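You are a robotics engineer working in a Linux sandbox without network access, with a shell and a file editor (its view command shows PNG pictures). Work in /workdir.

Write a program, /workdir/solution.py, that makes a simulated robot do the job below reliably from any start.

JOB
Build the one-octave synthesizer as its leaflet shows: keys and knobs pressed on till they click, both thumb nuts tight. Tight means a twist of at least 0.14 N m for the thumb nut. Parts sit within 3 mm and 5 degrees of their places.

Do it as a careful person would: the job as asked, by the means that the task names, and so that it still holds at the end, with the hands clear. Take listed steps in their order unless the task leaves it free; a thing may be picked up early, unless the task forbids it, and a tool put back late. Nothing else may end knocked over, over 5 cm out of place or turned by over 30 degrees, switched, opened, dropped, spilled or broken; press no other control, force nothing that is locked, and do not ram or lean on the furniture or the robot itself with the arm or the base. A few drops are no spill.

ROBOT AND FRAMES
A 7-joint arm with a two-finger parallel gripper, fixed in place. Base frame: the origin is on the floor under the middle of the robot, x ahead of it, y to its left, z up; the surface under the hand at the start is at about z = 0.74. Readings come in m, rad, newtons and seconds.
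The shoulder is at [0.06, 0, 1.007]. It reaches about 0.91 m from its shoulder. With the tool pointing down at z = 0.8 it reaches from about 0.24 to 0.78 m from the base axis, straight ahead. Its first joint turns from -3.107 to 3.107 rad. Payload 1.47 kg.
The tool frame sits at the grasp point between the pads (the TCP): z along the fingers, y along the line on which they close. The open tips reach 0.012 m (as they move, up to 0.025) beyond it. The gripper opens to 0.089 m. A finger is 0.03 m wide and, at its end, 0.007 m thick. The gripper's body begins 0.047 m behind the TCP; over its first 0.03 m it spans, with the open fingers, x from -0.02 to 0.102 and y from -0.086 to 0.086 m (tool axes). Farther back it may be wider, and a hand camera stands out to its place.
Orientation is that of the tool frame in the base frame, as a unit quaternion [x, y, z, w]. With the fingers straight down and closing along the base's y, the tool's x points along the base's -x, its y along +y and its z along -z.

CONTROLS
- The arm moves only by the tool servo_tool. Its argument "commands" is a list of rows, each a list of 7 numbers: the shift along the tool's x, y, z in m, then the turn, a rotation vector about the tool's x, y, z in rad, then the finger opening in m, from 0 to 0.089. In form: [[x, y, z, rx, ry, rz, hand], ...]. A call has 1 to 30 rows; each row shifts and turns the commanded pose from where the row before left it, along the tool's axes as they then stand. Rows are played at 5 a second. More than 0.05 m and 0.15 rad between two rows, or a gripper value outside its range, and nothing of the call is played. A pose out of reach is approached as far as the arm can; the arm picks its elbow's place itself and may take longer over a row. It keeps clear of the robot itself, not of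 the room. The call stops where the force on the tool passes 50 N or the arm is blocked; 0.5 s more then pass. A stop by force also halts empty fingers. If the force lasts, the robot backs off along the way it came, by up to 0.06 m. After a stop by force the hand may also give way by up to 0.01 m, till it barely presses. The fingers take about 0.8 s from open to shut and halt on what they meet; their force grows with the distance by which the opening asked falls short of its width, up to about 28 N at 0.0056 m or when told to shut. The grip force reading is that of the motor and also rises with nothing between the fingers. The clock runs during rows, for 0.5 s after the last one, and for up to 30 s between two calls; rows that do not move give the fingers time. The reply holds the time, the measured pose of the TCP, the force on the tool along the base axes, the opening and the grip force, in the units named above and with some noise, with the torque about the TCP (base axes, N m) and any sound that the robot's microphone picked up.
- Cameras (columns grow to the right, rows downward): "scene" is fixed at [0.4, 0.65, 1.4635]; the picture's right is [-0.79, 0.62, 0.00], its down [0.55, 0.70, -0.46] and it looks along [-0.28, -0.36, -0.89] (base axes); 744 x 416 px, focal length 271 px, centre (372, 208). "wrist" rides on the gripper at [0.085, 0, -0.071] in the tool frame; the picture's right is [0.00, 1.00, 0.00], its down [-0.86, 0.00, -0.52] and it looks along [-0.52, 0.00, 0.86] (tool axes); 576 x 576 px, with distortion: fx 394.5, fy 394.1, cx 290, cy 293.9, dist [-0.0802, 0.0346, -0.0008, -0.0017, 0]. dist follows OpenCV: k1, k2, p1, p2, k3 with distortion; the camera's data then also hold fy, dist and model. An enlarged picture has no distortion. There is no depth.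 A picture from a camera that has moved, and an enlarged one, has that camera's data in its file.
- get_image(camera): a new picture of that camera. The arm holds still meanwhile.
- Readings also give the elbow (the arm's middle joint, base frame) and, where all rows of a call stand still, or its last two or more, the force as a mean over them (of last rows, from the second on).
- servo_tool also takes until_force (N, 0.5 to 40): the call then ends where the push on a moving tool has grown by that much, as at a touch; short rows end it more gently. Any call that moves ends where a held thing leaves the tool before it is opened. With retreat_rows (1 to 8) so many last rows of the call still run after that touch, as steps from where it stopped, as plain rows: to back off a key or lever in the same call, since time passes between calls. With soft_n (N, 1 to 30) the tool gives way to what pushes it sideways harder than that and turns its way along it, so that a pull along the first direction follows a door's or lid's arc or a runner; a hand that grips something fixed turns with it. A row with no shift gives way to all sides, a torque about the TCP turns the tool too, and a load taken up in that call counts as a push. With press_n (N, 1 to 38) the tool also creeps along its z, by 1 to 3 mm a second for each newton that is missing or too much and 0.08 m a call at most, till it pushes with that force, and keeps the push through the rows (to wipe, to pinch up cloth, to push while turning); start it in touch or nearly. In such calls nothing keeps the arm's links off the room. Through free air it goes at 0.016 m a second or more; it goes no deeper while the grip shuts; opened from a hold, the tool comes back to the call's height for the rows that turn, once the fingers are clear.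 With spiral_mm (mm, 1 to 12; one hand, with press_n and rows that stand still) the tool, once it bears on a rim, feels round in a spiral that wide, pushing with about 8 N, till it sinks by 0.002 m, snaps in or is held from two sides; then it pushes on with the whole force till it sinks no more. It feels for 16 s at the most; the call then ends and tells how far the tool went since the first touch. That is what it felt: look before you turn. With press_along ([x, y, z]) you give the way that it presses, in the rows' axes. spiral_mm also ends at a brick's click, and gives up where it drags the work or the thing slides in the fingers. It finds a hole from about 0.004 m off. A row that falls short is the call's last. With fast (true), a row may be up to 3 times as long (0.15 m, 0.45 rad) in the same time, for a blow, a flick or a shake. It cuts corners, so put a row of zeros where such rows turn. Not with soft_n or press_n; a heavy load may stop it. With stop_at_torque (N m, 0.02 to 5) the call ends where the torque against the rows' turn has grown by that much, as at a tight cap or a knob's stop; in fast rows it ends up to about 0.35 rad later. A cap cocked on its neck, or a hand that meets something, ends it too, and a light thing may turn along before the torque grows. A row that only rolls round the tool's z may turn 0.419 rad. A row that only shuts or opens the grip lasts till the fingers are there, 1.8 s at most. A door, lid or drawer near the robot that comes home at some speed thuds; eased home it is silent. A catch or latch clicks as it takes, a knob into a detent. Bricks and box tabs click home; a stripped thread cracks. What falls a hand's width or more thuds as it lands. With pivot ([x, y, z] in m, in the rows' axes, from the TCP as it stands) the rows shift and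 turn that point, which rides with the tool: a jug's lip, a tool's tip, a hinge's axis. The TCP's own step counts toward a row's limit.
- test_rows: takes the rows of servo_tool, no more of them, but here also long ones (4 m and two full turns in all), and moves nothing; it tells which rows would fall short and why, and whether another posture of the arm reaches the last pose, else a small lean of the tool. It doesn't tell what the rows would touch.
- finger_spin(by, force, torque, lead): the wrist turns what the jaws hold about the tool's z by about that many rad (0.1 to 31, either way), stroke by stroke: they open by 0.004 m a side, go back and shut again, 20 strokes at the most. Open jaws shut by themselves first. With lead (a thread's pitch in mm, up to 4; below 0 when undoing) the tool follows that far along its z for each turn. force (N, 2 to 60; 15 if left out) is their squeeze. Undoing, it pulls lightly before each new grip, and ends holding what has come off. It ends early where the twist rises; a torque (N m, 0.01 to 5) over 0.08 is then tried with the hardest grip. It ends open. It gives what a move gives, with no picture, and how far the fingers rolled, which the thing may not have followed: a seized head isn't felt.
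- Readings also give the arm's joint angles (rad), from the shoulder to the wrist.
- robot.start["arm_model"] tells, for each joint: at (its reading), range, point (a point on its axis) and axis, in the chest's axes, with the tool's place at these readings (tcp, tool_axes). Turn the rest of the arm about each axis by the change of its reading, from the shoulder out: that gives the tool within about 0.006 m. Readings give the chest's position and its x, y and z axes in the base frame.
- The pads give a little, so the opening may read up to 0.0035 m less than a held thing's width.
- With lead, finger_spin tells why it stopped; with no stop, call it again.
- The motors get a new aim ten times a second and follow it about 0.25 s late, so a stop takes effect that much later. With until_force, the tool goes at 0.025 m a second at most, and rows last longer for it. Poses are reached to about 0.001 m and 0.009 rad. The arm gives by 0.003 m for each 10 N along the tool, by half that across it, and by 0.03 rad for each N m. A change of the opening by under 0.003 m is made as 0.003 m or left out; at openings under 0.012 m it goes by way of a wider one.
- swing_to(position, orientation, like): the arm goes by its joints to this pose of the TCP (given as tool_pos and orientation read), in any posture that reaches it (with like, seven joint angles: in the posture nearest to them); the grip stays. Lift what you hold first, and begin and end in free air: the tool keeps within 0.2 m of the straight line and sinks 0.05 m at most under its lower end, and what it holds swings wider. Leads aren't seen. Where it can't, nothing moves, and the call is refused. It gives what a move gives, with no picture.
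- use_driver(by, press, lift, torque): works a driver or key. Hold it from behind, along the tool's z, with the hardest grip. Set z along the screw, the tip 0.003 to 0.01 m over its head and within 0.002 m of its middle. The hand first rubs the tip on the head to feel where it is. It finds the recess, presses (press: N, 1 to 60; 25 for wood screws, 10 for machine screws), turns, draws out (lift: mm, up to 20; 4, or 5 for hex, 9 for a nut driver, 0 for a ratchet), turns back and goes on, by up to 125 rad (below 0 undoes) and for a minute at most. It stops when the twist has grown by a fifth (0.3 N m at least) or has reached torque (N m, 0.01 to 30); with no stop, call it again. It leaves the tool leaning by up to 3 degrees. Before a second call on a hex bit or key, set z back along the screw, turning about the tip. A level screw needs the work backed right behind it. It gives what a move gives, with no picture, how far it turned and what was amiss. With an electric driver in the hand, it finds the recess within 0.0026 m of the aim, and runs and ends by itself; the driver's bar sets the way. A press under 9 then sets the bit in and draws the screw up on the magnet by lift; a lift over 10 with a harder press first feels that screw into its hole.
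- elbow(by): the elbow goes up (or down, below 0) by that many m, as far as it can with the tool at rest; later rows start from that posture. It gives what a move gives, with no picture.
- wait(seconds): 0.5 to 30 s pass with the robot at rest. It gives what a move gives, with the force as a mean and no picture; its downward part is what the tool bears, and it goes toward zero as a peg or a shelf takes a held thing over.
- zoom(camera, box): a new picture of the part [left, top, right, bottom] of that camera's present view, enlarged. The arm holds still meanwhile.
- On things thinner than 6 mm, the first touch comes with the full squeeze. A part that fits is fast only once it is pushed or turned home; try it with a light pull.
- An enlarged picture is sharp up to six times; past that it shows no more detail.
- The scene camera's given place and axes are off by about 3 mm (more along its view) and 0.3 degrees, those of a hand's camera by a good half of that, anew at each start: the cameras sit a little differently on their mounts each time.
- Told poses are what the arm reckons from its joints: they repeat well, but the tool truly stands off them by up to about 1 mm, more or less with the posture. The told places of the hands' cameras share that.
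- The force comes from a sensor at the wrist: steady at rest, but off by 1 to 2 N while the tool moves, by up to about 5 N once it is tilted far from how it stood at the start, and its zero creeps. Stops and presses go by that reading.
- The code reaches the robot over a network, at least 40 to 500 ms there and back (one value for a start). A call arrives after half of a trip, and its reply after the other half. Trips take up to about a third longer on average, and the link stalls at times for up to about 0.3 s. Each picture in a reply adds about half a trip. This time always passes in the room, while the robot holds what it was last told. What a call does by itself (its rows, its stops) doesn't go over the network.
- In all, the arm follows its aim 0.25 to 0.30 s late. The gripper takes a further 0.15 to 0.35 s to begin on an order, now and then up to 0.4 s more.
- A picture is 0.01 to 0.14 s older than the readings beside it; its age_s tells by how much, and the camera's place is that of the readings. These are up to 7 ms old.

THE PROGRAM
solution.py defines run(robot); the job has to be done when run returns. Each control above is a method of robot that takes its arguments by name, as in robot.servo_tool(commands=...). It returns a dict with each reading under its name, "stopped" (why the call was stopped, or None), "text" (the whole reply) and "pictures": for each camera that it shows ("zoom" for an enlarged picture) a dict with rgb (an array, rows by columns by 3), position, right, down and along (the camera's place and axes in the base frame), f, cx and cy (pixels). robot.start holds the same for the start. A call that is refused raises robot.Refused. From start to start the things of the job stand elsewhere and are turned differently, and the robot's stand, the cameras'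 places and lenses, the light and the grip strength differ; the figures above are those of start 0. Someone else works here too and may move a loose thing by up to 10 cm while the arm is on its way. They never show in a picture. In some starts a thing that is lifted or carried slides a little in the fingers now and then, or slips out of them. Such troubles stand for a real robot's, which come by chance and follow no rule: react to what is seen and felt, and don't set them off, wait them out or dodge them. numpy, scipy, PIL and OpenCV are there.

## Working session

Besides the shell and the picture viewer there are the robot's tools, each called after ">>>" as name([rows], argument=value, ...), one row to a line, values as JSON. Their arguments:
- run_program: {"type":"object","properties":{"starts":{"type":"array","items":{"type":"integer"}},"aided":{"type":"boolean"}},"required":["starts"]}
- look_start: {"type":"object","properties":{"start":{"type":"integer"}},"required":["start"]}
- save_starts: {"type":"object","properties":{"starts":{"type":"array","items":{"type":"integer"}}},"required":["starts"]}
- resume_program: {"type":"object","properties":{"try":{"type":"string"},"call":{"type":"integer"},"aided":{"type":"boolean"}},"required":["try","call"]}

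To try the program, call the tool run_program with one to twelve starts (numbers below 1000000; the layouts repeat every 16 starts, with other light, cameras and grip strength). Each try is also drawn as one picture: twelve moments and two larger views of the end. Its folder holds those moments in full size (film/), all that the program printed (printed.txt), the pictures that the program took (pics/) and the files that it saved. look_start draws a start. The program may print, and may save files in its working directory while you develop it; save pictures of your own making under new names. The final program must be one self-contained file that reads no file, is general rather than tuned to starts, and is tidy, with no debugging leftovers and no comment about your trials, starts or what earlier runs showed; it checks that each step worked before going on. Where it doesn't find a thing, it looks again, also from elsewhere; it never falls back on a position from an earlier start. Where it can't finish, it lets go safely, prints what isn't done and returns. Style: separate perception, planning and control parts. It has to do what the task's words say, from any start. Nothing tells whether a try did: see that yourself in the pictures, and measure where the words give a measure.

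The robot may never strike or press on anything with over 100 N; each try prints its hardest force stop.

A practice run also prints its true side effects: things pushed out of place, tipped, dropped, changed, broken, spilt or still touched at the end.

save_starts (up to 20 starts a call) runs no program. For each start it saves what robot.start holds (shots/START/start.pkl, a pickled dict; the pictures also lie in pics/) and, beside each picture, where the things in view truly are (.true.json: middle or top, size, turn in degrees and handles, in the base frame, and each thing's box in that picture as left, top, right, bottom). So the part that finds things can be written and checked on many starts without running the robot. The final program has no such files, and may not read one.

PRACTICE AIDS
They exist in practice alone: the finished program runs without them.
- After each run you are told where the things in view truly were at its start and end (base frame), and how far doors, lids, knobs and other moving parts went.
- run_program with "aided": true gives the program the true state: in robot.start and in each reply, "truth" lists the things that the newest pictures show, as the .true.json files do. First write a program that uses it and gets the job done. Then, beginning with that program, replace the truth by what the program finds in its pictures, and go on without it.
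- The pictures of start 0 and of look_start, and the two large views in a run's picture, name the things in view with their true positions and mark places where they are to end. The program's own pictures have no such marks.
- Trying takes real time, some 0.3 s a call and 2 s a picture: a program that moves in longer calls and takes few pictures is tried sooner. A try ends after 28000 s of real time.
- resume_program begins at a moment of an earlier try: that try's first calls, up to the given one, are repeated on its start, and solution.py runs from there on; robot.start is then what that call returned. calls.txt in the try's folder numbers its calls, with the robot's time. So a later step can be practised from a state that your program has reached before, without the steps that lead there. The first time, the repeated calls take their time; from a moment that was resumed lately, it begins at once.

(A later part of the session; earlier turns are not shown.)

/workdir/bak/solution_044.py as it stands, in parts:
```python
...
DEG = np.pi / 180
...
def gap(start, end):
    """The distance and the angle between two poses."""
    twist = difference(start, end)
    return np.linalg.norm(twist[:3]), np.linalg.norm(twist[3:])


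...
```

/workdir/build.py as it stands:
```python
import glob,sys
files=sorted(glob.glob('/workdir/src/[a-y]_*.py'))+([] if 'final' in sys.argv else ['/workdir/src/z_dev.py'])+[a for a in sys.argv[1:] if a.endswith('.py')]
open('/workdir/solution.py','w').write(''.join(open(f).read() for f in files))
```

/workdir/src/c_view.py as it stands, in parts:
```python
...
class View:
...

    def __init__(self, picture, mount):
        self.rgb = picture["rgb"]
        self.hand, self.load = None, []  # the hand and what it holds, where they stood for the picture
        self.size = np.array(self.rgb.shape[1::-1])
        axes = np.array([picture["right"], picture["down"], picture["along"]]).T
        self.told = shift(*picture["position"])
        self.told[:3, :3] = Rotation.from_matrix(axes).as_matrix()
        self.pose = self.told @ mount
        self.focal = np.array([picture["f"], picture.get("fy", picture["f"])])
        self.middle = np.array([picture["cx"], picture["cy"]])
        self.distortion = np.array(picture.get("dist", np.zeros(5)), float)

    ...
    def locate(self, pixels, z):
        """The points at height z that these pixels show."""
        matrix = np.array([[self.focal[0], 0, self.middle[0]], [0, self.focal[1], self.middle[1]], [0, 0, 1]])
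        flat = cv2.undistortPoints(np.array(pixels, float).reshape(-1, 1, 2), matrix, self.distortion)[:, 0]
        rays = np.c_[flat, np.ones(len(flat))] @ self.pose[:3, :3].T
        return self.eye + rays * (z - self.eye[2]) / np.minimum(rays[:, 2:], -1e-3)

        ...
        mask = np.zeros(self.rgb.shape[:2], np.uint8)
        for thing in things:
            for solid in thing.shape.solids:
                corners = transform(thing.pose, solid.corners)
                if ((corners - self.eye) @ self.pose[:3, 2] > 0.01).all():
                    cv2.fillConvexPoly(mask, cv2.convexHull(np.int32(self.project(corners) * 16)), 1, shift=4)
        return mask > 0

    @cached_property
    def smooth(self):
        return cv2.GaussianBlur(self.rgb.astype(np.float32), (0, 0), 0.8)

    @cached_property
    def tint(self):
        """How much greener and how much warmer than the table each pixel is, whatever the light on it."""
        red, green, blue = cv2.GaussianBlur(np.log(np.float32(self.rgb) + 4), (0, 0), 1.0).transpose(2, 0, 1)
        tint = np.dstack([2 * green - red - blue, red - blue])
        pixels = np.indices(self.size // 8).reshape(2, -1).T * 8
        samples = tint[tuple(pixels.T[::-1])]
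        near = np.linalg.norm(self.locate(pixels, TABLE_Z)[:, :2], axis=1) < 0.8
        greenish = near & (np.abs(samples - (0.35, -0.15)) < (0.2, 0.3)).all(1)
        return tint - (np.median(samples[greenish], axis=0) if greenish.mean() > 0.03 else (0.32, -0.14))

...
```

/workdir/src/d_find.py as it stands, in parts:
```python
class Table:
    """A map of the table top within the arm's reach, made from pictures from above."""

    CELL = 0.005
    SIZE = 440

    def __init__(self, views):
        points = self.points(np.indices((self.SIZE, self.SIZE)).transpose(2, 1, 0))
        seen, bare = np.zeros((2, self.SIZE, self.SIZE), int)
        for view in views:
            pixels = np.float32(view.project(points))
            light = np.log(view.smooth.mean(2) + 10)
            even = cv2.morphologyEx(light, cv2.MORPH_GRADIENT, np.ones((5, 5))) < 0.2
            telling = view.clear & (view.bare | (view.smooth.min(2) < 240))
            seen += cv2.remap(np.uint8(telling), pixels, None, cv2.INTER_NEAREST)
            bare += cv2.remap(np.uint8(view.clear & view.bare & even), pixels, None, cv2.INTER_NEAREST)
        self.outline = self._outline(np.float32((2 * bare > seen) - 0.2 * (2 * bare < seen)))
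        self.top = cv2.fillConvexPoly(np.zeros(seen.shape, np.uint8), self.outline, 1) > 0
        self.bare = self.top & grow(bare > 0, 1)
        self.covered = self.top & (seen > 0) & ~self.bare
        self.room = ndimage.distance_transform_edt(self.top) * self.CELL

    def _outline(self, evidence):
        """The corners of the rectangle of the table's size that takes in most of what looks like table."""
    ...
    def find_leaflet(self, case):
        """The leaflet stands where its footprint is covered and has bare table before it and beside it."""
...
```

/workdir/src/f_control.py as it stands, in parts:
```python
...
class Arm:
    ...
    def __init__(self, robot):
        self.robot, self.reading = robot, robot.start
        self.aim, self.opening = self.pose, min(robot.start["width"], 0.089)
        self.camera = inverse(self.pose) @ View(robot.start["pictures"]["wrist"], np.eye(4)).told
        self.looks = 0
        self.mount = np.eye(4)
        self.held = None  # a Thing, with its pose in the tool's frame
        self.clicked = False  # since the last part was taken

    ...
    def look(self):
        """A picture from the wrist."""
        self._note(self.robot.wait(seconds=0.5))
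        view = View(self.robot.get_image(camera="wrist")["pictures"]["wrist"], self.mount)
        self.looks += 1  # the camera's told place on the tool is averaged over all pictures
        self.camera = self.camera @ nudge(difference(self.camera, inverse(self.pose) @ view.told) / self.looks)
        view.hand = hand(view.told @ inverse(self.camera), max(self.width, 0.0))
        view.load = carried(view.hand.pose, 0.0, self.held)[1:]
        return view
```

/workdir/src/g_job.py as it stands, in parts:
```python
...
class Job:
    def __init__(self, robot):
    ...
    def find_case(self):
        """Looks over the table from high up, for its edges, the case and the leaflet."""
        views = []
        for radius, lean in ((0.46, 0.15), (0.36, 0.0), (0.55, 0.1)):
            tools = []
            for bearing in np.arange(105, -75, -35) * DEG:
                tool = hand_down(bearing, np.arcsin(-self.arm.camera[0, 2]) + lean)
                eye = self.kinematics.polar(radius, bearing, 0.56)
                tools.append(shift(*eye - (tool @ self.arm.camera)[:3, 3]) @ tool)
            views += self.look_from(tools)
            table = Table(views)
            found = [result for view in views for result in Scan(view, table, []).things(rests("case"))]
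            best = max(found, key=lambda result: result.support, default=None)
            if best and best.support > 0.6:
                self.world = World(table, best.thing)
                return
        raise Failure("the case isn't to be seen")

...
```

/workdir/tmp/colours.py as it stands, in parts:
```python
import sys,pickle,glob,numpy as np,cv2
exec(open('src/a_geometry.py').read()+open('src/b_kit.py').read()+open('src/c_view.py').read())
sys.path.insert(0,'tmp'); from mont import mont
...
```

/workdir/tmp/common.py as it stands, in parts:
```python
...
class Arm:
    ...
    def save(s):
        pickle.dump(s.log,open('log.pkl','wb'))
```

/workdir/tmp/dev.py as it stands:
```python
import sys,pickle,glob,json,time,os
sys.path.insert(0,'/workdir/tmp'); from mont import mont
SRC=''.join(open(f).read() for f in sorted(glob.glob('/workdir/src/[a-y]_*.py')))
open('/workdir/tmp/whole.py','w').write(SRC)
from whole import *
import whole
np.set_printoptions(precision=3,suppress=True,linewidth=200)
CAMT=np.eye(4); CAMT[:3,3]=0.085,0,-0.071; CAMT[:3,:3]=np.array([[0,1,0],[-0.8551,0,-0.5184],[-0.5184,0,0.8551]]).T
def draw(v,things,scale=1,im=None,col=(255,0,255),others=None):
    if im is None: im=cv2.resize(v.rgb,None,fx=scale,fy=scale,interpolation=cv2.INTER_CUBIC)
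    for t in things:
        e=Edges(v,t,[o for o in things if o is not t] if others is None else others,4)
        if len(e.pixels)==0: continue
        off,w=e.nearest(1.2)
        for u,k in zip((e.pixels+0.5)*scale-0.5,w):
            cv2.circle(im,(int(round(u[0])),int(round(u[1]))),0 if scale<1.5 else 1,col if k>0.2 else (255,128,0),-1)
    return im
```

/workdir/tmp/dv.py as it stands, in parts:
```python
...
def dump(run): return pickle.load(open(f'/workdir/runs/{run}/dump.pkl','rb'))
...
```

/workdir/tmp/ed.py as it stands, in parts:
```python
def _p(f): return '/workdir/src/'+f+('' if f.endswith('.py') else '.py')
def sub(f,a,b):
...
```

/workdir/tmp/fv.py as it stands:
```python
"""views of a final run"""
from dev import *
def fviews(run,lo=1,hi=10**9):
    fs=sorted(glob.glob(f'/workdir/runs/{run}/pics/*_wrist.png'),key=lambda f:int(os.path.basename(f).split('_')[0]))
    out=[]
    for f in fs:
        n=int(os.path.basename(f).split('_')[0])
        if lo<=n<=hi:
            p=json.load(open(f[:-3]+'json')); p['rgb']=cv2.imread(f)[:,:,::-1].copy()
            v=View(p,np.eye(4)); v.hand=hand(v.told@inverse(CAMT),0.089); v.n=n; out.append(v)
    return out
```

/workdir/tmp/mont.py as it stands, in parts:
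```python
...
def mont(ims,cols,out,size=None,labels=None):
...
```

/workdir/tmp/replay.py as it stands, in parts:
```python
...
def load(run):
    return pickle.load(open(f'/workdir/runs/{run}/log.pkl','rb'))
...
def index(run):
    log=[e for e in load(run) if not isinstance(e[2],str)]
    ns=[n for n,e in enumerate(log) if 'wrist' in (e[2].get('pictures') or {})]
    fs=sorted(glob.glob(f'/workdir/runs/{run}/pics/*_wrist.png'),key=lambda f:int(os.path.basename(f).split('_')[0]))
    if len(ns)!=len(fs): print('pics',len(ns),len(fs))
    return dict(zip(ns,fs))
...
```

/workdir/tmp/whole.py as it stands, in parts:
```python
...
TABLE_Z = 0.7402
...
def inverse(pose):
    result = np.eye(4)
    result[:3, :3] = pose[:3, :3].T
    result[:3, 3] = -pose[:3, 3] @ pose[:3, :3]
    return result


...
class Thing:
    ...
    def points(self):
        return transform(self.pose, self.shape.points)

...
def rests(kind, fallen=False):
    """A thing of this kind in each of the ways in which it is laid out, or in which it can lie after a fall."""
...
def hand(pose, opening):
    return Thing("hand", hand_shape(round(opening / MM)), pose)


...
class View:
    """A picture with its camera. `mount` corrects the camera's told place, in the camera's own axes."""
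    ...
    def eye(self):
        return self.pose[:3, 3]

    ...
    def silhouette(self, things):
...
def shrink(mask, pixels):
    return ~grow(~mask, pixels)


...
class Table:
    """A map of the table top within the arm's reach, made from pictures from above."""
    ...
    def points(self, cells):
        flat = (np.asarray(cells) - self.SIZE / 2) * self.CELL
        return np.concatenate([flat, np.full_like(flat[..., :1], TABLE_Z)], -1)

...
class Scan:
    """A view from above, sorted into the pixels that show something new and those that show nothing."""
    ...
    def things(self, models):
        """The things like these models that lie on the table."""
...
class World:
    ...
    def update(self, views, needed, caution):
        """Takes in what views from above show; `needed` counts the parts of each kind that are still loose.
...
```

>>> save_starts(starts=[3020,3021,3022,3023,3024,3025,3026,3027,3028,3029,3030,3031,3032,3033,3034,3035,3036,3037,3038,3039])

```text
shots/3020: start.pkl, pics/000_scene.true.json, pics/000_wrist.true.json
shots/3021: start.pkl, pics/000_scene.true.json, pics/000_wrist.true.json
shots/3022: start.pkl, pics/000_scene.true.json, pics/000_wrist.true.json
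shots/3023: start.pkl, pics/000_scene.true.json, pics/000_wrist.true.json
shots/3024: start.pkl, pics/000_scene.true.json, pics/000_wrist.true.json
shots/3025: start.pkl, pics/000_scene.true.json, pics/000_wrist.true.json
shots/3026: start.pkl, pics/000_scene.true.json, pics/000_wrist.true.json
shots/3027: start.pkl, pics/000_scene.true.json, pics/000_wrist.true.json
shots/3028: start.pkl, pics/000_scene.true.json, pics/000_wrist.true.json
shots/3029: start.pkl, pics/000_scene.true.json, pics/000_wrist.true.json
shots/3030: start.pkl, pics/000_scene.true.json, pics/000_wrist.true.json
shots/3031: start.pkl, pics/000_scene.true.json, pics/000_wrist.true.json
shots/3032: start.pkl, pics/000_scene.true.json, pics/000_wrist.true.json
shots/3033: start.pkl, pics/000_scene.true.json, pics/000_wrist.true.json
shots/3034: start.pkl, pics/000_scene.true.json, pics/000_wrist.true.json
shots/3035: start.pkl, pics/000_scene.true.json, pics/000_wrist.true.json
shots/3036: start.pkl, pics/000_scene.true.json, pics/000_wrist.true.json
shots/3037: start.pkl, pics/000_scene.true.json, pics/000_wrist.true.json
shots/3038: start.pkl, pics/000_scene.true.json, pics/000_wrist.true.json
shots/3039: start.pkl, pics/000_scene.true.json, pics/000_wrist.true.json
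```

>>> save_starts(starts=[3040,3041,3042,3043,3044,3045,3046,3047,3048,3049,3050,3051,3052,3053,3054,3055,3056,3057,3058,3059])

```text
shots/3040: start.pkl, pics/000_scene.true.json, pics/000_wrist.true.json
shots/3041: start.pkl, pics/000_scene.true.json, pics/000_wrist.true.json
shots/3042: start.pkl, pics/000_scene.true.json, pics/000_wrist.true.json
shots/3043: start.pkl, pics/000_scene.true.json, pics/000_wrist.true.json
shots/3044: start.pkl, pics/000_scene.true.json, pics/000_wrist.true.json
shots/3045: start.pkl, pics/000_scene.true.json, pics/000_wrist.true.json
shots/3046: start.pkl, pics/000_scene.true.json, pics/000_wrist.true.json
shots/3047: start.pkl, pics/000_scene.true.json, pics/000_wrist.true.json
shots/3048: start.pkl, pics/000_scene.true.json, pics/000_wrist.true.json
shots/3049: start.pkl, pics/000_scene.true.json, pics/000_wrist.true.json
shots/3050: start.pkl, pics/000_scene.true.json, pics/000_wrist.true.json
shots/3051: start.pkl, pics/000_scene.true.json, pics/000_wrist.true.json
shots/3052: start.pkl, pics/000_scene.true.json, pics/000_wrist.true.json
shots/3053: start.pkl, pics/000_scene.true.json, pics/000_wrist.true.json
shots/3054: start.pkl, pics/000_scene.true.json, pics/000_wrist.true.json
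shots/3055: start.pkl, pics/000_scene.true.json, pics/000_wrist.true.json
shots/3056: start.pkl, pics/000_scene.true.json, pics/000_wrist.true.json
shots/3057: start.pkl, pics/000_scene.true.json, pics/000_wrist.true.json
shots/3058: start.pkl, pics/000_scene.true.json, pics/000_wrist.true.json
shots/3059: start.pkl, pics/000_scene.true.json, pics/000_wrist.true.json
```

>>> save_starts(starts=[3060,3061,3062,3063,3064,3065,3066,3067,3068,3069,3070,3071,3072,3073,3074,3075,3076,3077,3078,3079])

```text
shots/3060: start.pkl, pics/000_scene.true.json, pics/000_wrist.true.json
shots/3061: start.pkl, pics/000_scene.true.json, pics/000_wrist.true.json
shots/3062: start.pkl, pics/000_scene.true.json, pics/000_wrist.true.json
shots/3063: start.pkl, pics/000_scene.true.json, pics/000_wrist.true.json
shots/3064: start.pkl, pics/000_scene.true.json, pics/000_wrist.true.json
shots/3065: start.pkl, pics/000_scene.true.json, pics/000_wrist.true.json
shots/3066: start.pkl, pics/000_scene.true.json, pics/000_wrist.true.json
shots/3067: start.pkl, pics/000_scene.true.json, pics/000_wrist.true.json
shots/3068: start.pkl, pics/000_scene.true.json, pics/000_wrist.true.json
shots/3069: start.pkl, pics/000_scene.true.json, pics/000_wrist.true.json
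shots/3070: start.pkl, pics/000_scene.true.json, pics/000_wrist.true.json
shots/3071: start.pkl, pics/000_scene.true.json, pics/000_wrist.true.json
shots/3072: start.pkl, pics/000_scene.true.json, pics/000_wrist.true.json
shots/3073: start.pkl, pics/000_scene.true.json, pics/000_wrist.true.json
shots/3074: start.pkl, pics/000_scene.true.json, pics/000_wrist.true.json
shots/3075: start.pkl, pics/000_scene.true.json, pics/000_wrist.true.json
shots/3076: start.pkl, pics/000_scene.true.json, pics/000_wrist.true.json
shots/3077: start.pkl, pics/000_scene.true.json, pics/000_wrist.true.json
shots/3078: start.pkl, pics/000_scene.true.json, pics/000_wrist.true.json
shots/3079: start.pkl, pics/000_scene.true.json, pics/000_wrist.true.json
```

>>> save_starts(starts=[3080,3081,3082,3083,3084,3085,3086,3087,3088,3089,3090,3091,3092,3093,3094,3095,3096,3097,3098,3099])

```text
shots/3080: start.pkl, pics/000_scene.true.json, pics/000_wrist.true.json
shots/3081: start.pkl, pics/000_scene.true.json, pics/000_wrist.true.json
shots/3082: start.pkl, pics/000_scene.true.json, pics/000_wrist.true.json
shots/3083: start.pkl, pics/000_scene.true.json, pics/000_wrist.true.json
shots/3084: start.pkl, pics/000_scene.true.json, pics/000_wrist.true.json
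shots/3085: start.pkl, pics/000_scene.true.json, pics/000_wrist.true.json
shots/3086: start.pkl, pics/000_scene.true.json, pics/000_wrist.true.json
shots/3087: start.pkl, pics/000_scene.true.json, pics/000_wrist.true.json
shots/3088: start.pkl, pics/000_scene.true.json, pics/000_wrist.true.json
shots/3089: start.pkl, pics/000_scene.true.json, pics/000_wrist.true.json
shots/3090: start.pkl, pics/000_scene.true.json, pics/000_wrist.true.json
shots/3091: start.pkl, pics/000_scene.true.json, pics/000_wrist.true.json
shots/3092: start.pkl, pics/000_scene.true.json, pics/000_wrist.true.json
shots/3093: start.pkl, pics/000_scene.true.json, pics/000_wrist.true.json
shots/3094: start.pkl, pics/000_scene.true.json, pics/000_wrist.true.json
shots/3095: start.pkl, pics/000_scene.true.json, pics/000_wrist.true.json
shots/3096: start.pkl, pics/000_scene.true.json, pics/000_wrist.true.json
shots/3097: start.pkl, pics/000_scene.true.json, pics/000_wrist.true.json
shots/3098: start.pkl, pics/000_scene.true.json, pics/000_wrist.true.json
shots/3099: start.pkl, pics/000_scene.true.json, pics/000_wrist.true.json
```

>>> save_starts(starts=[3100,3101,3102,3103,3104,3105,3106,3107,3108,3109,3110,3111,3112,3113,3114,3115,3116,3117,3118,3119])

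```text
shots/3100: start.pkl, pics/000_scene.true.json, pics/000_wrist.true.json
shots/3101: start.pkl, pics/000_scene.true.json, pics/000_wrist.true.json
shots/3102: start.pkl, pics/000_scene.true.json, pics/000_wrist.true.json
shots/3103: start.pkl, pics/000_scene.true.json, pics/000_wrist.true.json
shots/3104: start.pkl, pics/000_scene.true.json, pics/000_wrist.true.json
shots/3105: start.pkl, pics/000_scene.true.json, pics/000_wrist.true.json
shots/3106: start.pkl, pics/000_scene.true.json, pics/000_wrist.true.json
shots/3107: start.pkl, pics/000_scene.true.json, pics/000_wrist.true.json
shots/3108: start.pkl, pics/000_scene.true.json, pics/000_wrist.true.json
shots/3109: start.pkl, pics/000_scene.true.json, pics/000_wrist.true.json
shots/3110: start.pkl, pics/000_scene.true.json, pics/000_wrist.true.json
shots/3111: start.pkl, pics/000_scene.true.json, pics/000_wrist.true.json
shots/3112: start.pkl, pics/000_scene.true.json, pics/000_wrist.true.json
shots/3113: start.pkl, pics/000_scene.true.json, pics/000_wrist.true.json
shots/3114: start.pkl, pics/000_scene.true.json, pics/000_wrist.true.json
shots/3115: start.pkl, pics/000_scene.true.json, pics/000_wrist.true.json
shots/3116: start.pkl, pics/000_scene.true.json, pics/000_wrist.true.json
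shots/3117: start.pkl, pics/000_scene.true.json, pics/000_wrist.true.json
shots/3118: start.pkl, pics/000_scene.true.json, pics/000_wrist.true.json
shots/3119: start.pkl, pics/000_scene.true.json, pics/000_wrist.true.json
```

>>> save_starts(starts=[3120,3121,3122,3123,3124,3125,3126,3127,3128,3129,3130,3131,3132,3133,3134,3135,3136,3137,3138,3139])

```text
shots/3120: start.pkl, pics/000_scene.true.json, pics/000_wrist.true.json
shots/3121: start.pkl, pics/000_scene.true.json, pics/000_wrist.true.json
shots/3122: start.pkl, pics/000_scene.true.json, pics/000_wrist.true.json
shots/3123: start.pkl, pics/000_scene.true.json, pics/000_wrist.true.json
shots/3124: start.pkl, pics/000_scene.true.json, pics/000_wrist.true.json
shots/3125: start.pkl, pics/000_scene.true.json, pics/000_wrist.true.json
shots/3126: start.pkl, pics/000_scene.true.json, pics/000_wrist.true.json
shots/3127: start.pkl, pics/000_scene.true.json, pics/000_wrist.true.json
shots/3128: start.pkl, pics/000_scene.true.json, pics/000_wrist.true.json
shots/3129: start.pkl, pics/000_scene.true.json, pics/000_wrist.true.json
shots/3130: start.pkl, pics/000_scene.true.json, pics/000_wrist.true.json
shots/3131: start.pkl, pics/000_scene.true.json, pics/000_wrist.true.json
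shots/3132: start.pkl, pics/000_scene.true.json, pics/000_wrist.true.json
shots/3133: start.pkl, pics/000_scene.true.json, pics/000_wrist.true.json
shots/3134: start.pkl, pics/000_scene.true.json, pics/000_wrist.true.json
shots/3135: start.pkl, pics/000_scene.true.json, pics/000_wrist.true.json
shots/3136: start.pkl, pics/000_scene.true.json, pics/000_wrist.true.json
shots/3137: start.pkl, pics/000_scene.true.json, pics/000_wrist.true.json
shots/3138: start.pkl, pics/000_scene.true.json, pics/000_wrist.true.json
shots/3139: start.pkl, pics/000_scene.true.json, pics/000_wrist.true.json
```

>>> save_starts(starts=[3140,3141,3142,3143,3144,3145,3146,3147,3148,3149,3150,3151,3152,3153,3154,3155,3156,3157,3158,3159])

```text
shots/3140: start.pkl, pics/000_scene.true.json, pics/000_wrist.true.json
shots/3141: start.pkl, pics/000_scene.true.json, pics/000_wrist.true.json
shots/3142: start.pkl, pics/000_scene.true.json, pics/000_wrist.true.json
shots/3143: start.pkl, pics/000_scene.true.json, pics/000_wrist.true.json
shots/3144: start.pkl, pics/000_scene.true.json, pics/000_wrist.true.json
shots/3145: start.pkl, pics/000_scene.true.json, pics/000_wrist.true.json
shots/3146: start.pkl, pics/000_scene.true.json, pics/000_wrist.true.json
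shots/3147: start.pkl, pics/000_scene.true.json, pics/000_wrist.true.json
shots/3148: start.pkl, pics/000_scene.true.json, pics/000_wrist.true.json
shots/3149: start.pkl, pics/000_scene.true.json, pics/000_wrist.true.json
shots/3150: start.pkl, pics/000_scene.true.json, pics/000_wrist.true.json
shots/3151: start.pkl, pics/000_scene.true.json, pics/000_wrist.true.json
shots/3152: start.pkl, pics/000_scene.true.json, pics/000_wrist.true.json
shots/3153: start.pkl, pics/000_scene.true.json, pics/000_wrist.true.json
shots/3154: start.pkl, pics/000_scene.true.json, pics/000_wrist.true.json
shots/3155: start.pkl, pics/000_scene.true.json, pics/000_wrist.true.json
shots/3156: start.pkl, pics/000_scene.true.json, pics/000_wrist.true.json
shots/3157: start.pkl, pics/000_scene.true.json, pics/000_wrist.true.json
shots/3158: start.pkl, pics/000_scene.true.json, pics/000_wrist.true.json
shots/3159: start.pkl, pics/000_scene.true.json, pics/000_wrist.true.json
```

>>> save_starts(starts=[3160,3161,3162,3163,3164,3165,3166,3167,3168,3169,3170,3171,3172,3173,3174,3175,3176,3177,3178,3179])

```text
shots/3160: start.pkl, pics/000_scene.true.json, pics/000_wrist.true.json
shots/3161: start.pkl, pics/000_scene.true.json, pics/000_wrist.true.json
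shots/3162: start.pkl, pics/000_scene.true.json, pics/000_wrist.true.json
shots/3163: start.pkl, pics/000_scene.true.json, pics/000_wrist.true.json
shots/3164: start.pkl, pics/000_scene.true.json, pics/000_wrist.true.json
shots/3165: start.pkl, pics/000_scene.true.json, pics/000_wrist.true.json
shots/3166: start.pkl, pics/000_scene.true.json, pics/000_wrist.true.json
shots/3167: start.pkl, pics/000_scene.true.json, pics/000_wrist.true.json
shots/3168: start.pkl, pics/000_scene.true.json, pics/000_wrist.true.json
shots/3169: start.pkl, pics/000_scene.true.json, pics/000_wrist.true.json
shots/3170: start.pkl, pics/000_scene.true.json, pics/000_wrist.true.json
shots/3171: start.pkl, pics/000_scene.true.json, pics/000_wrist.true.json
shots/3172: start.pkl, pics/000_scene.true.json, pics/000_wrist.true.json
shots/3173: start.pkl, pics/000_scene.true.json, pics/000_wrist.true.json
shots/3174: start.pkl, pics/000_scene.true.json, pics/000_wrist.true.json
shots/3175: start.pkl, pics/000_scene.true.json, pics/000_wrist.true.json
shots/3176: start.pkl, pics/000_scene.true.json, pics/000_wrist.true.json
shots/3177: start.pkl, pics/000_scene.true.json, pics/000_wrist.true.json
shots/3178: start.pkl, pics/000_scene.true.json, pics/000_wrist.true.json
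shots/3179: start.pkl, pics/000_scene.true.json, pics/000_wrist.true.json
```

>>> save_starts(starts=[3180,3181,3182,3183,3184,3185,3186,3187,3188,3189,3190,3191,3192,3193,3194,3195,3196,3197,3198,3199])

```text
shots/3180: start.pkl, pics/000_scene.true.json, pics/000_wrist.true.json
shots/3181: start.pkl, pics/000_scene.true.json, pics/000_wrist.true.json
shots/3182: start.pkl, pics/000_scene.true.json, pics/000_wrist.true.json
shots/3183: start.pkl, pics/000_scene.true.json, pics/000_wrist.true.json
shots/3184: start.pkl, pics/000_scene.true.json, pics/000_wrist.true.json
shots/3185: start.pkl, pics/000_scene.true.json, pics/000_wrist.true.json
shots/3186: start.pkl, pics/000_scene.true.json, pics/000_wrist.true.json
shots/3187: start.pkl, pics/000_scene.true.json, pics/000_wrist.true.json
shots/3188: start.pkl, pics/000_scene.true.json, pics/000_wrist.true.json
shots/3189: start.pkl, pics/000_scene.true.json, pics/000_wrist.true.json
shots/3190: start.pkl, pics/000_scene.true.json, pics/000_wrist.true.json
shots/3191: start.pkl, pics/000_scene.true.json, pics/000_wrist.true.json
shots/3192: start.pkl, pics/000_scene.true.json, pics/000_wrist.true.json
shots/3193: start.pkl, pics/000_scene.true.json, pics/000_wrist.true.json
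shots/3194: start.pkl, pics/000_scene.true.json, pics/000_wrist.true.json
shots/3195: start.pkl, pics/000_scene.true.json, pics/000_wrist.true.json
shots/3196: start.pkl, pics/000_scene.true.json, pics/000_wrist.true.json
shots/3197: start.pkl, pics/000_scene.true.json, pics/000_wrist.true.json
shots/3198: start.pkl, pics/000_scene.true.json, pics/000_wrist.true.json
shots/3199: start.pkl, pics/000_scene.true.json, pics/000_wrist.true.json
```

```bash
cd /workdir && cat > tmp/t72.py <<'EOF'
import sys; sys.path.insert(0,'/workdir/tmp')
from fv import *
def raw(v):
    r,g,b=cv2.GaussianBlur(np.log(np.float32(v.rgb)+4),(0,0),1.0).transpose(2,0,1); return np.dstack([2*g-r-b,r-b])
fs={int(d.split('start')[-1]):d+'/pics/000_wrist.png' for d in sorted(glob.glob('/workdir/runs/0[1-9]*_start*')) if int(d.split('/')[-1][:3])>=18}
fs.update({int(d.split('/')[-1]):d+'/pics/000_wrist.png' for d in glob.glob('/workdir/shots/3*')})
rows=[]
for s,f in sorted(fs.items()):
    p=json.load(open(f[:-3]+'json')); p['rgb']=cv2.imread(f)[:,:,::-1].copy()
    v=View(p,np.eye(4)); v.hand=hand(v.told@inverse(CAMT),0.089)
    t=raw(v); m=shrink(v.silhouette([v.hand]),12); F=np.median(t[m],axis=0)
    g=v.clear&(np.abs(t-F-(0.3,-0.08))<(0.17,0.25)).all(2)
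    T=np.median(t[g],axis=0) if g.any() else (9,9)
    G=np.float32(v.rgb[...,1]); noise=np.median(np.abs(G-cv2.blur(G,(3,3)))[g]) if g.any() else 0
    gx=np.abs(cv2.Sobel(cv2.GaussianBlur(G,(0,0),0.5),-1,1,0)); gb=np.abs(cv2.Sobel(cv2.GaussianBlur(G,(0,0),2),-1,1,0)); sharp=np.percentile(gx,99.7)/np.percentile(gb,99.7)
    rows.append((s,*F,*T,g.mean(),np.median(G[g]) if g.any() else 0,(G>251).mean(),noise,sharp))
rows=np.array(rows); np.save('/workdir/tmp/tints.npy',rows)
print(len(rows),'cols: F0 F1 T0 T1 share G sat noise sharp'); print(np.percentile(rows[:,1:],[0,1,3,10,50,90,97,99,100],axis=0))
print('T-F',np.percentile(rows[:,3:5]-rows[:,1:3],[0,1,10,50,90,99,100],axis=0).T)
for c,name in enumerate('F0 F1 T0 T1 share G sat noise sharp'.split(),1):
    o=np.argsort(rows[:,c]); print(name,' '.join('%d:%.2f'%tuple(rows[i,[0,c]]) for i in o[:5]),'...',' '.join('%d:%.2f'%tuple(rows[i,[0,c]]) for i in o[-5:]))
EOF
python3 tmp/t72.py
```

```text
Traceback (most recent call last):
  File "/workdir/tmp/t72.py", line 9, in <module>
    p=json.load(open(f[:-3]+'json')); p['rgb']=cv2.imread(f)[:,:,::-1].copy()
                ~~~~^^^^^^^^^^^^^^^
FileNotFoundError: [Errno 2] No such file or directory: '/workdir/runs/020_start42/pics/000_wrist.json'
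```

```bash
cd /workdir && sed -i "s/^for s,f in sorted(fs.items()):/for s,f in sorted((s,f) for s,f in fs.items() if os.path.exists(f)):/" tmp/t72.py && python3 tmp/t72.py
```

```text
302 cols: F0 F1 T0 T1 share G sat noise sharp
[[ -0.03   -0.279   0.242  -0.47    0.019  58.      0.      0.444   1.556]
 [  0.01   -0.149   0.26   -0.265   0.041  89.02    0.      0.444   1.635]
 [  0.014  -0.092   0.264  -0.239   0.157  96.      0.      0.444   1.687]
 [  0.03   -0.051   0.276  -0.199   0.275 108.      0.      0.444   1.755]
 [  0.069   0.07    0.311  -0.107   0.413 134.      0.004   0.722   2.003]
 [  0.108   0.207   0.35   -0.018   0.495 164.      0.046   1.222   2.253]
 [  0.121   0.254   0.363   0.024   0.531 179.94    0.06    1.333   2.354]
 [  0.131   0.31    0.372   0.069   0.554 188.98    0.103   1.444   2.383]
 [  0.188   0.453   0.408   0.14    0.57  200.      0.124   2.444   2.437]]
T-F [[ 0.2    0.211  0.226  0.245  0.263  0.279  0.289]
 [-0.319 -0.314 -0.272 -0.187 -0.078 -0.001  0.054]]
F0 3142:-0.03 3003:0.01 40:0.01 3048:0.01 3030:0.01 ... 3188:0.13 2042:0.13 3175:0.14 3065:0.17 2038:0.19
F1 2038:-0.28 3172:-0.17 3185:-0.16 3116:-0.15 3020:-0.12 ... 3111:0.29 3163:0.31 3114:0.32 3199:0.32 2021:0.45
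T0 3142:0.24 3199:0.26 3149:0.26 3003:0.26 1065:0.26 ... 3170:0.37 2017:0.37 3163:0.38 2038:0.41 3065:0.41
T1 2038:-0.47 3157:-0.35 3152:-0.28 3023:-0.27 3185:-0.26 ... 3199:0.05 3034:0.07 3130:0.09 3163:0.12 2021:0.14
share 48:0.02 3163:0.02 3111:0.04 3114:0.04 2021:0.10 ... 2008:0.54 56:0.55 3100:0.56 2044:0.57 3142:0.57
G 3163:58.00 3135:80.00 3058:89.00 3114:89.00 3169:91.00 ... 3102:187.00 3038:189.00 46:190.00 3196:191.00 2004:200.00
sat 3:0.00 6:0.00 13:0.00 1071:0.00 1072:0.00 ... 1062:0.08 2004:0.10 3064:0.11 3112:0.12 3158:0.12
noise 1:0.44 3198:0.44 1070:0.44 36:0.44 1073:0.44 ... 3080:1.44 2010:1.44 3114:1.44 3163:1.67 48:2.44
sharp 3029:1.56 3181:1.62 3066:1.63 2029:1.63 3005:1.65 ... 3016:2.38 3074:2.38 2024:2.39 3187:2.42 2005:2.44
```

```bash
cd /workdir/tmp && cat > e1.py <<'EOF'
def between(f,a,b,new):
    p='/workdir/src/'+f; s=open(p).read(); i=s.index(a); j=s.index(b,i); open(p,'w').write(s[:i]+new+s[j:])
between('c_view.py','''        pixels = np.indices(self.size // 8)''','''    @cached_property
    def bare''','''        # The fingers are grey, so they tell the colour of the light, and what the table should look like in it.
        expected = np.median(tint[shrink(self.silhouette([self.hand]), 12)], axis=0) + (0.28, -0.12)
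        pixels = np.indices(self.size // 8).reshape(2, -1).T * 8
        samples = tint[tuple(pixels.T[::-1])]
        near = np.linalg.norm(self.locate(pixels, TABLE_Z)[:, :2], axis=1) < 0.8
        greenish = near & (np.abs(samples - expected - (0.04, 0)) < (0.2, 0.3)).all(1)
        return tint - (np.median(samples[greenish], axis=0) if greenish.mean() > 0.03 else expected)

''')
EOF
python3 e1.py; cd /workdir; nproc; cat > tmp/t73.py <<'EOF'
import sys; sys.path.insert(0,'/workdir/tmp')
from fv import *
from multiprocessing import Pool
cv2.setNumThreads(1)
def raw(v):
    r,g,b=cv2.GaussianBlur(np.log(np.float32(v.rgb)+4),(0,0),1.0).transpose(2,0,1); return np.dstack([2*g-r-b,r-b])
def old(v):
    t=raw(v); px=np.indices(v.size//8).reshape(2,-1).T*8; s=t[tuple(px.T[::-1])]
    near=np.linalg.norm(v.locate(px,TABLE_Z)[:,:2],axis=1)<0.8
    g=near&(np.abs(s-(0.35,-0.15))<(0.2,0.3)).all(1)
    return t-(np.median(s[g],axis=0) if g.mean()>0.03 else (0.32,-0.14)), g.mean()
def one(run):
    V=fviews(run,1,26)[:6]; W=fviews(run,1,26)[:6]
    if len(V)<6: return None
    for w in W: w.tint,w.share=old(w)
    a,b=Table(V),Table(W)
    d=[(np.abs((v.tint-w.tint)[0,0]),w.share) for v,w in zip(V,W)]
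    f=[r for v in V for r in Scan(v,a,[]).things(rests('case'))]; g=[r for v in W for r in Scan(v,b,[]).things(rests('case'))]
    return run,int((a.top!=b.top).sum()),int((a.bare!=b.bare).sum()),max([x for x,s in d if s>0.1]+[np.zeros(2)],key=lambda x:x.max()),round(max([r.support for r in f]+[0]),2),round(max([r.support for r in g]+[0]),2)
seen={}
for d in sorted(glob.glob('/workdir/runs/0[1-4]*_start*')):
    if int(d.split('/')[-1][:3])>=18 and os.path.exists(d+'/pics/000_wrist.png'): seen[int(d.split('start')[-1])]=d.split('/')[-1]
with Pool(os.cpu_count()) as p: R=[r for r in p.map(one,list(seen.values())) if r]
print(len(R))
for r in R:
    if r[1]>200 or r[2]>400 or r[3].max()>0.015 or r[4]<0.62 or r[5]<0.62: print(r)
EOF
time python3 tmp/t73.py
```

```text
2
Still running in the background as job /tmp/bash_jobs.1000/2e7cdce0fbef (pid 16679).
```

```bash
cat /tmp/bash_jobs.1000/2e7cdce0fbef/stdout /tmp/bash_jobs.1000/2e7cdce0fbef/stderr | cut -c1-200
```

```text
2
103
('028_start1065', 30135, 19173, array([0.003, 0.005], dtype=float32), np.float64(0.71), np.float64(0.9))
('030_start2002', 0, 1, array([0.027, 0.003], dtype=float32), np.float64(0.94), np.float64(0.94))
('045_start2038', 46487, 33477, array([0.208, 0.407], dtype=float32), np.float64(0.85), 0)
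('045_start2044', 0, 8, array([0.024, 0.044], dtype=float32), np.float64(0.93), np.float64(0.93))

real	11m31.501s
user	22m19.726s
sys	0m4.137s
```

```bash
cd /workdir && cat > tmp/t74.py <<'EOF'
import sys; sys.path.insert(0,'/workdir/tmp')
from fv import *
exec(open('/workdir/tmp/t73.py').read().split('def one')[0].split('cv2.setNumThreads(1)')[1])
run='028_start1065'
V=fviews(run,1,26)[:6]; W=fviews(run,1,26)[:6]
for w in W: w.tint,w.share=old(w)
a,b=Table(V),Table(W); print(a.points(a.outline)[:,:2].ravel(),b.points(b.outline)[:,:2].ravel())
ims=[]
for v,w in zip(V,W):
    t=raw(v); print(v.n,'finger',np.median(t[shrink(v.silhouette([v.hand]),12)],axis=0),'ref new',(t-v.tint)[0,0],'old',(t-w.tint)[0,0],round(w.share,2))
for X in (V,W):
    for v in X:
        im=v.rgb.copy(); im[v.bare]=im[v.bare]//2+np.uint8((120,0,120)); ims.append(cv2.resize(im,(230,230),interpolation=cv2.INTER_AREA))
mont(ims,6,'/workdir/tmp/m.png',None,['']*12)
EOF
python3 tmp/t74.py
```

```text
[ 0.33  0.37  0.42 -0.64  1.11 -0.58  1.02  0.43] [-0.05   0.475  0.665 -0.24   1.15   0.245  0.435  0.96 ]
6 finger [-0.006  0.049] ref new [ 0.255 -0.05 ] old [ 0.258 -0.055] 0.12
9 finger [-0.009  0.029] ref new [ 0.267 -0.034] old [ 0.268 -0.035] 0.26
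13 finger [ 0.001 -0.023] ref new [ 0.26 -0.01] old [ 0.26  -0.011] 0.32
16 finger [-0.013  0.068] ref new [0.24  0.007] old [0.243 0.002] 0.26
20 finger [-0.031  0.163] ref new [0.202 0.113] old [0.231 0.011] 0.09
23 finger [-0.036  0.228] ref new [0.19  0.192] old [ 0.32 -0.14] 0.0
```

View /workdir/tmp/m.png

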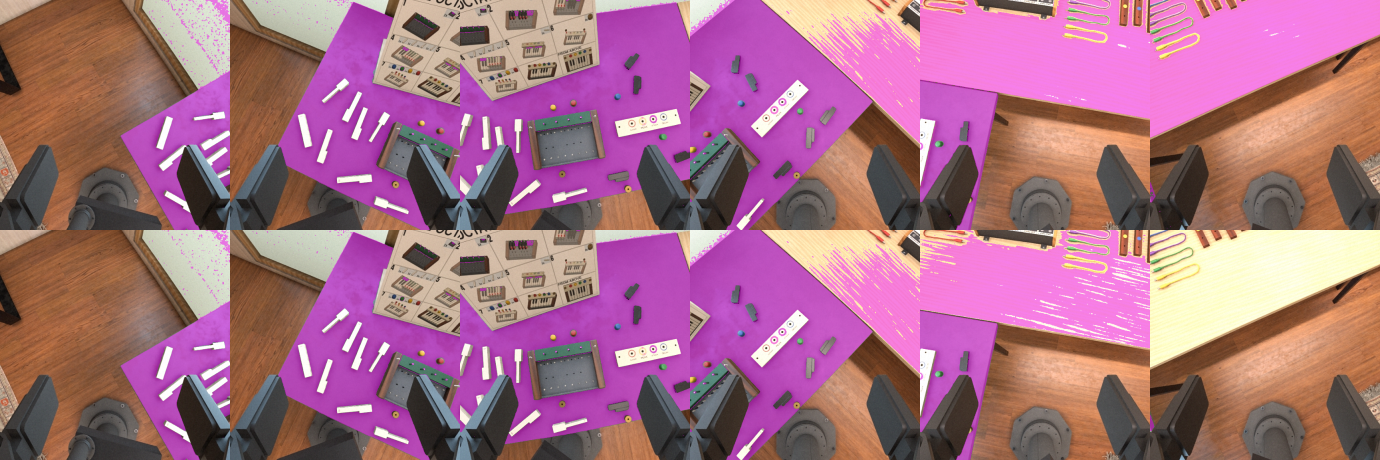

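```bash
cd /workdir/tmp && cat > e1.py <<'EOF'
def sub(f, a, b):
    p='/workdir/src/'+f; s=open(p).read(); assert s.count(a)==1,(f,a,s.count(a)); open(p,'w').write(s.replace(a,b))
def between(f,a,b,new):
    p='/workdir/src/'+f; s=open(p).read(); i=s.index(a); j=s.index(b,i); open(p,'w').write(s[:i]+new+s[j:])
between('c_view.py','''    @cached_property
    def tint''','''    @cached_property
    def bare''','''    @cached_property
    def colour(self):
        """How green and how warm each pixel is, however bright the light on it."""
        red, green, blue = cv2.GaussianBlur(np.log(np.float32(self.rgb) + 4), (0, 0), 1.0).transpose(2, 0, 1)
        return np.dstack([2 * green - red - blue, red - blue])

    @property
    def near_colours(self):
        """An even sample of the colours that lie within the arm's reach."""
        pixels = np.indices(self.size // 8).reshape(2, -1).T * 8
        near = np.linalg.norm(self.locate(pixels, TABLE_Z)[:, :2], axis=1) < 0.8
        return self.colour[tuple(pixels[near].T[::-1])]

    @cached_property
    def tint(self):
        """How much greener and how much warmer each pixel is than the table in this picture."""
        samples = self.near_colours
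        alike = samples[(np.abs(samples - self.table_colour - (0.05, 0)) < (0.2, 0.15)).all(1)]
        return self.colour - (np.median(alike, axis=0) if len(alike) > 150 else self.table_colour)

''')
sub('c_view.py','''    def __init__(self, picture, mount):
        self.rgb = picture["rgb"]
''','''    def __init__(self, picture, mount, table_colour=None):
        self.rgb, self.table_colour = picture["rgb"], table_colour
''')
sub('d_find.py','''class Table:
''','''def table_colour(views):
    """The table's colour in this light: that of the pixels that are much greener than the grey fingers."""
    samples = np.vstack([view.near_colours for view in views])
    grey = np.median(np.vstack([view.colour[shrink(view.silhouette([view.hand]), 12)] for view in views]), axis=0)
    return np.median(samples[samples[:, 0] > grey[0] + 0.16], axis=0)


class Table:
''')
sub('d_find.py','''        seen, bare = np.zeros((2, self.SIZE, self.SIZE), int)
''','''        seen, bare, wooden = np.zeros((3, self.SIZE, self.SIZE), int)
''')
between('d_find.py','''            seen += cv2.remap''','''        self.top = ''','''            plain = view.clear & view.bare & even
            warm = plain & ((view.tint[..., 1] > 0.13) | (view.smooth[..., 0] > 248))  # pale wood can pass for table
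            for votes, mask in ((seen, telling), (bare, plain), (wooden, warm)):
                votes += cv2.remap(np.uint8(mask), pixels, None, cv2.INTER_NEAREST)
        majority = 2 * (bare - wooden) - seen
        self.outline = self._outline(np.float32((majority > 0) - 0.2 * (majority < 0)))
''')
sub('f_control.py','''        self.mount = np.eye(4)
''','''        self.mount, self.table_colour = np.eye(4), None
''')
sub('f_control.py','''["pictures"]["wrist"], self.mount)''','''["pictures"]["wrist"], self.mount, self.table_colour)''')
sub('g_job.py','''            table = Table(views)
''','''            self.arm.table_colour = table_colour(views)
            for view in views:
                view.table_colour = self.arm.table_colour
            table = Table(views)
''')
EOF
python3 e1.py; cd /workdir; cat > tmp/t75.py <<'EOF'
import sys; sys.path.insert(0,'/workdir/tmp')
from fv import *
import importlib.util, re
sp=importlib.util.spec_from_file_location('oldsol','/workdir/bak/solution_044.py'); O=importlib.util.module_from_spec(sp); sys.modules['oldsol']=O; sp.loader.exec_module(O)
from multiprocessing import Pool
cv2.setNumThreads(1)
for M in (whole,O):
    def wrap_(f):
        def g(self,e): self.ev=e; return f(self,e)
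        return g
    M.Table._outline=wrap_(M.Table._outline)
def one(run):
    V=fviews(run,1,26)[:6]
    if len(V)<6: return None
    W=fviews(run,1,26)[:6]
    for w in W: w.__class__=O.View
    c=table_colour(V)
    for v in V: v.table_colour=c
    a,b=Table(V),O.Table(W)
    f=max([r for v in V for r in Scan(v,a,[]).things(rests('case'))],key=lambda r:r.support,default=None)
    la,lb=(t.find_leaflet(f.thing) for t in (a,b)) if f else (None,None)
    dl=np.round(np.array(gap(la.pose,lb.pose))*(1000,1/DEG)) if la and lb else (la is None,lb is None)
    out=lambda t:(int(((t.ev>0)&~t.top).sum()),int(((t.ev>0)&t.top).sum()))
    d=max(np.abs((v.tint-w.tint)[0,0]).max() for v,w in zip(V,W) if (w.bare&a.mask(v)).mean()>0.1) if '2038' not in run else 0
    return run,int((a.top!=b.top).sum()),out(a),out(b),dl,round(float(d),3),round(float(f.support),2) if f else 0,c
seen={}
for d in sorted(glob.glob('/workdir/runs/0[1-4]*_start*')):
    if int(d.split('/')[-1][:3])>=18 and os.path.exists(d+'/pics/000_wrist.png'): seen[int(d.split('start')[-1])]=d.split('/')[-1]
with Pool(2) as p: R=[r for r in p.map(one,list(seen.values())) if r]
pickle.dump(R,open('/workdir/tmp/t75.pkl','wb'))
print(len(R))
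for k in (2,3): print('outside/inside',np.percentile([r[k] for r in R],[0,10,50,90,100],axis=0).T)
for r in R:
    if r[1]>600 or r[2][0]>1200 or r[3][0]>3000 or r[4][0]>6 or r[4][1]>2 or r[5]>0.02 or r[6]<0.62: print(r)
EOF
timeout 570 python3 tmp/t75.py
```

```text
(no output)
```

```bash
cd /workdir; pkill -f t75.py; OMP_NUM_THREADS=1 OPENBLAS_NUM_THREADS=1 python3 tmp/t75.py > tmp/t75.txt 2>&1; cat tmp/t75.txt | cut -c1-220
```

```text
103
outside/inside [[    0.      0.2    25.    804.   2888. ]
 [14786.  15812.2 16540.  17210.  17553. ]]
outside/inside [[    0.      6.2    67.   1714.8 11527. ]
 [11909.  15854.4 16562.  17226.4 17560. ]]
('021_start36', 0, (1928, 15919), (3000, 16358), array([0., 0.]), 0.004, 0.83, array([ 0.277, -0.029], dtype=float32))
('024_start52', 0, (1519, 17076), (1694, 17084), array([0., 0.]), 0.002, 0.83, array([0.342, 0.009], dtype=float32))
('028_start1065', 0, (172, 17075), (4853, 17084), array([0., 0.]), 0.009, 0.9, array([ 0.247, -0.003], dtype=float32))
('029_start1078', 0, (2084, 16155), (2693, 16255), array([0., 0.]), 0.008, 0.88, array([ 0.361, -0.066], dtype=float32))
('030_start2001', 0, (2739, 16552), (2754, 16564), array([0., 0.]), 0.005, 0.93, array([ 0.269, -0.018], dtype=float32))
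('030_start2002', 0, (1500, 16273), (2246, 16384), array([0., 0.]), 0.029, 0.94, array([ 0.35 , -0.081], dtype=float32))
('030_start2004', 0, (2888, 17011), (3161, 17090), array([0., 0.]), 0.011, 0.76, array([ 0.364, -0.07 ], dtype=float32))
('030_start2010', 0, (1921, 14786), (2161, 14830), array([0., 0.]), 0.003, 0.95, array([ 0.304, -0.066], dtype=float32))
('037_start2022', 0, (1435, 16306), (1720, 16312), array([0., 0.]), 0.003, 0.86, array([ 0.337, -0.142], dtype=float32))
('044_start2030', 0, (2416, 16958), (2468, 17009), array([0., 0.]), 0.001, 0.88, array([0.309, 0.   ], dtype=float32))
('044_start2033', 0, (2092, 16501), (2427, 16514), array([0., 0.]), 0.002, 0.96, array([ 0.26 , -0.031], dtype=float32))
('045_start2038', 46487, (0, 16480), (11527, 11909), (False, True), 0.0, 0.85, array([ 0.423, -0.471], dtype=float32))
```

```bash
cd /workdir && awk 'length>120' src/[a-y]_*.py; python3 build.py && mkdir -p bak/src_046 && cp src/*.py bak/src_046/
```

```text
(no output)
```

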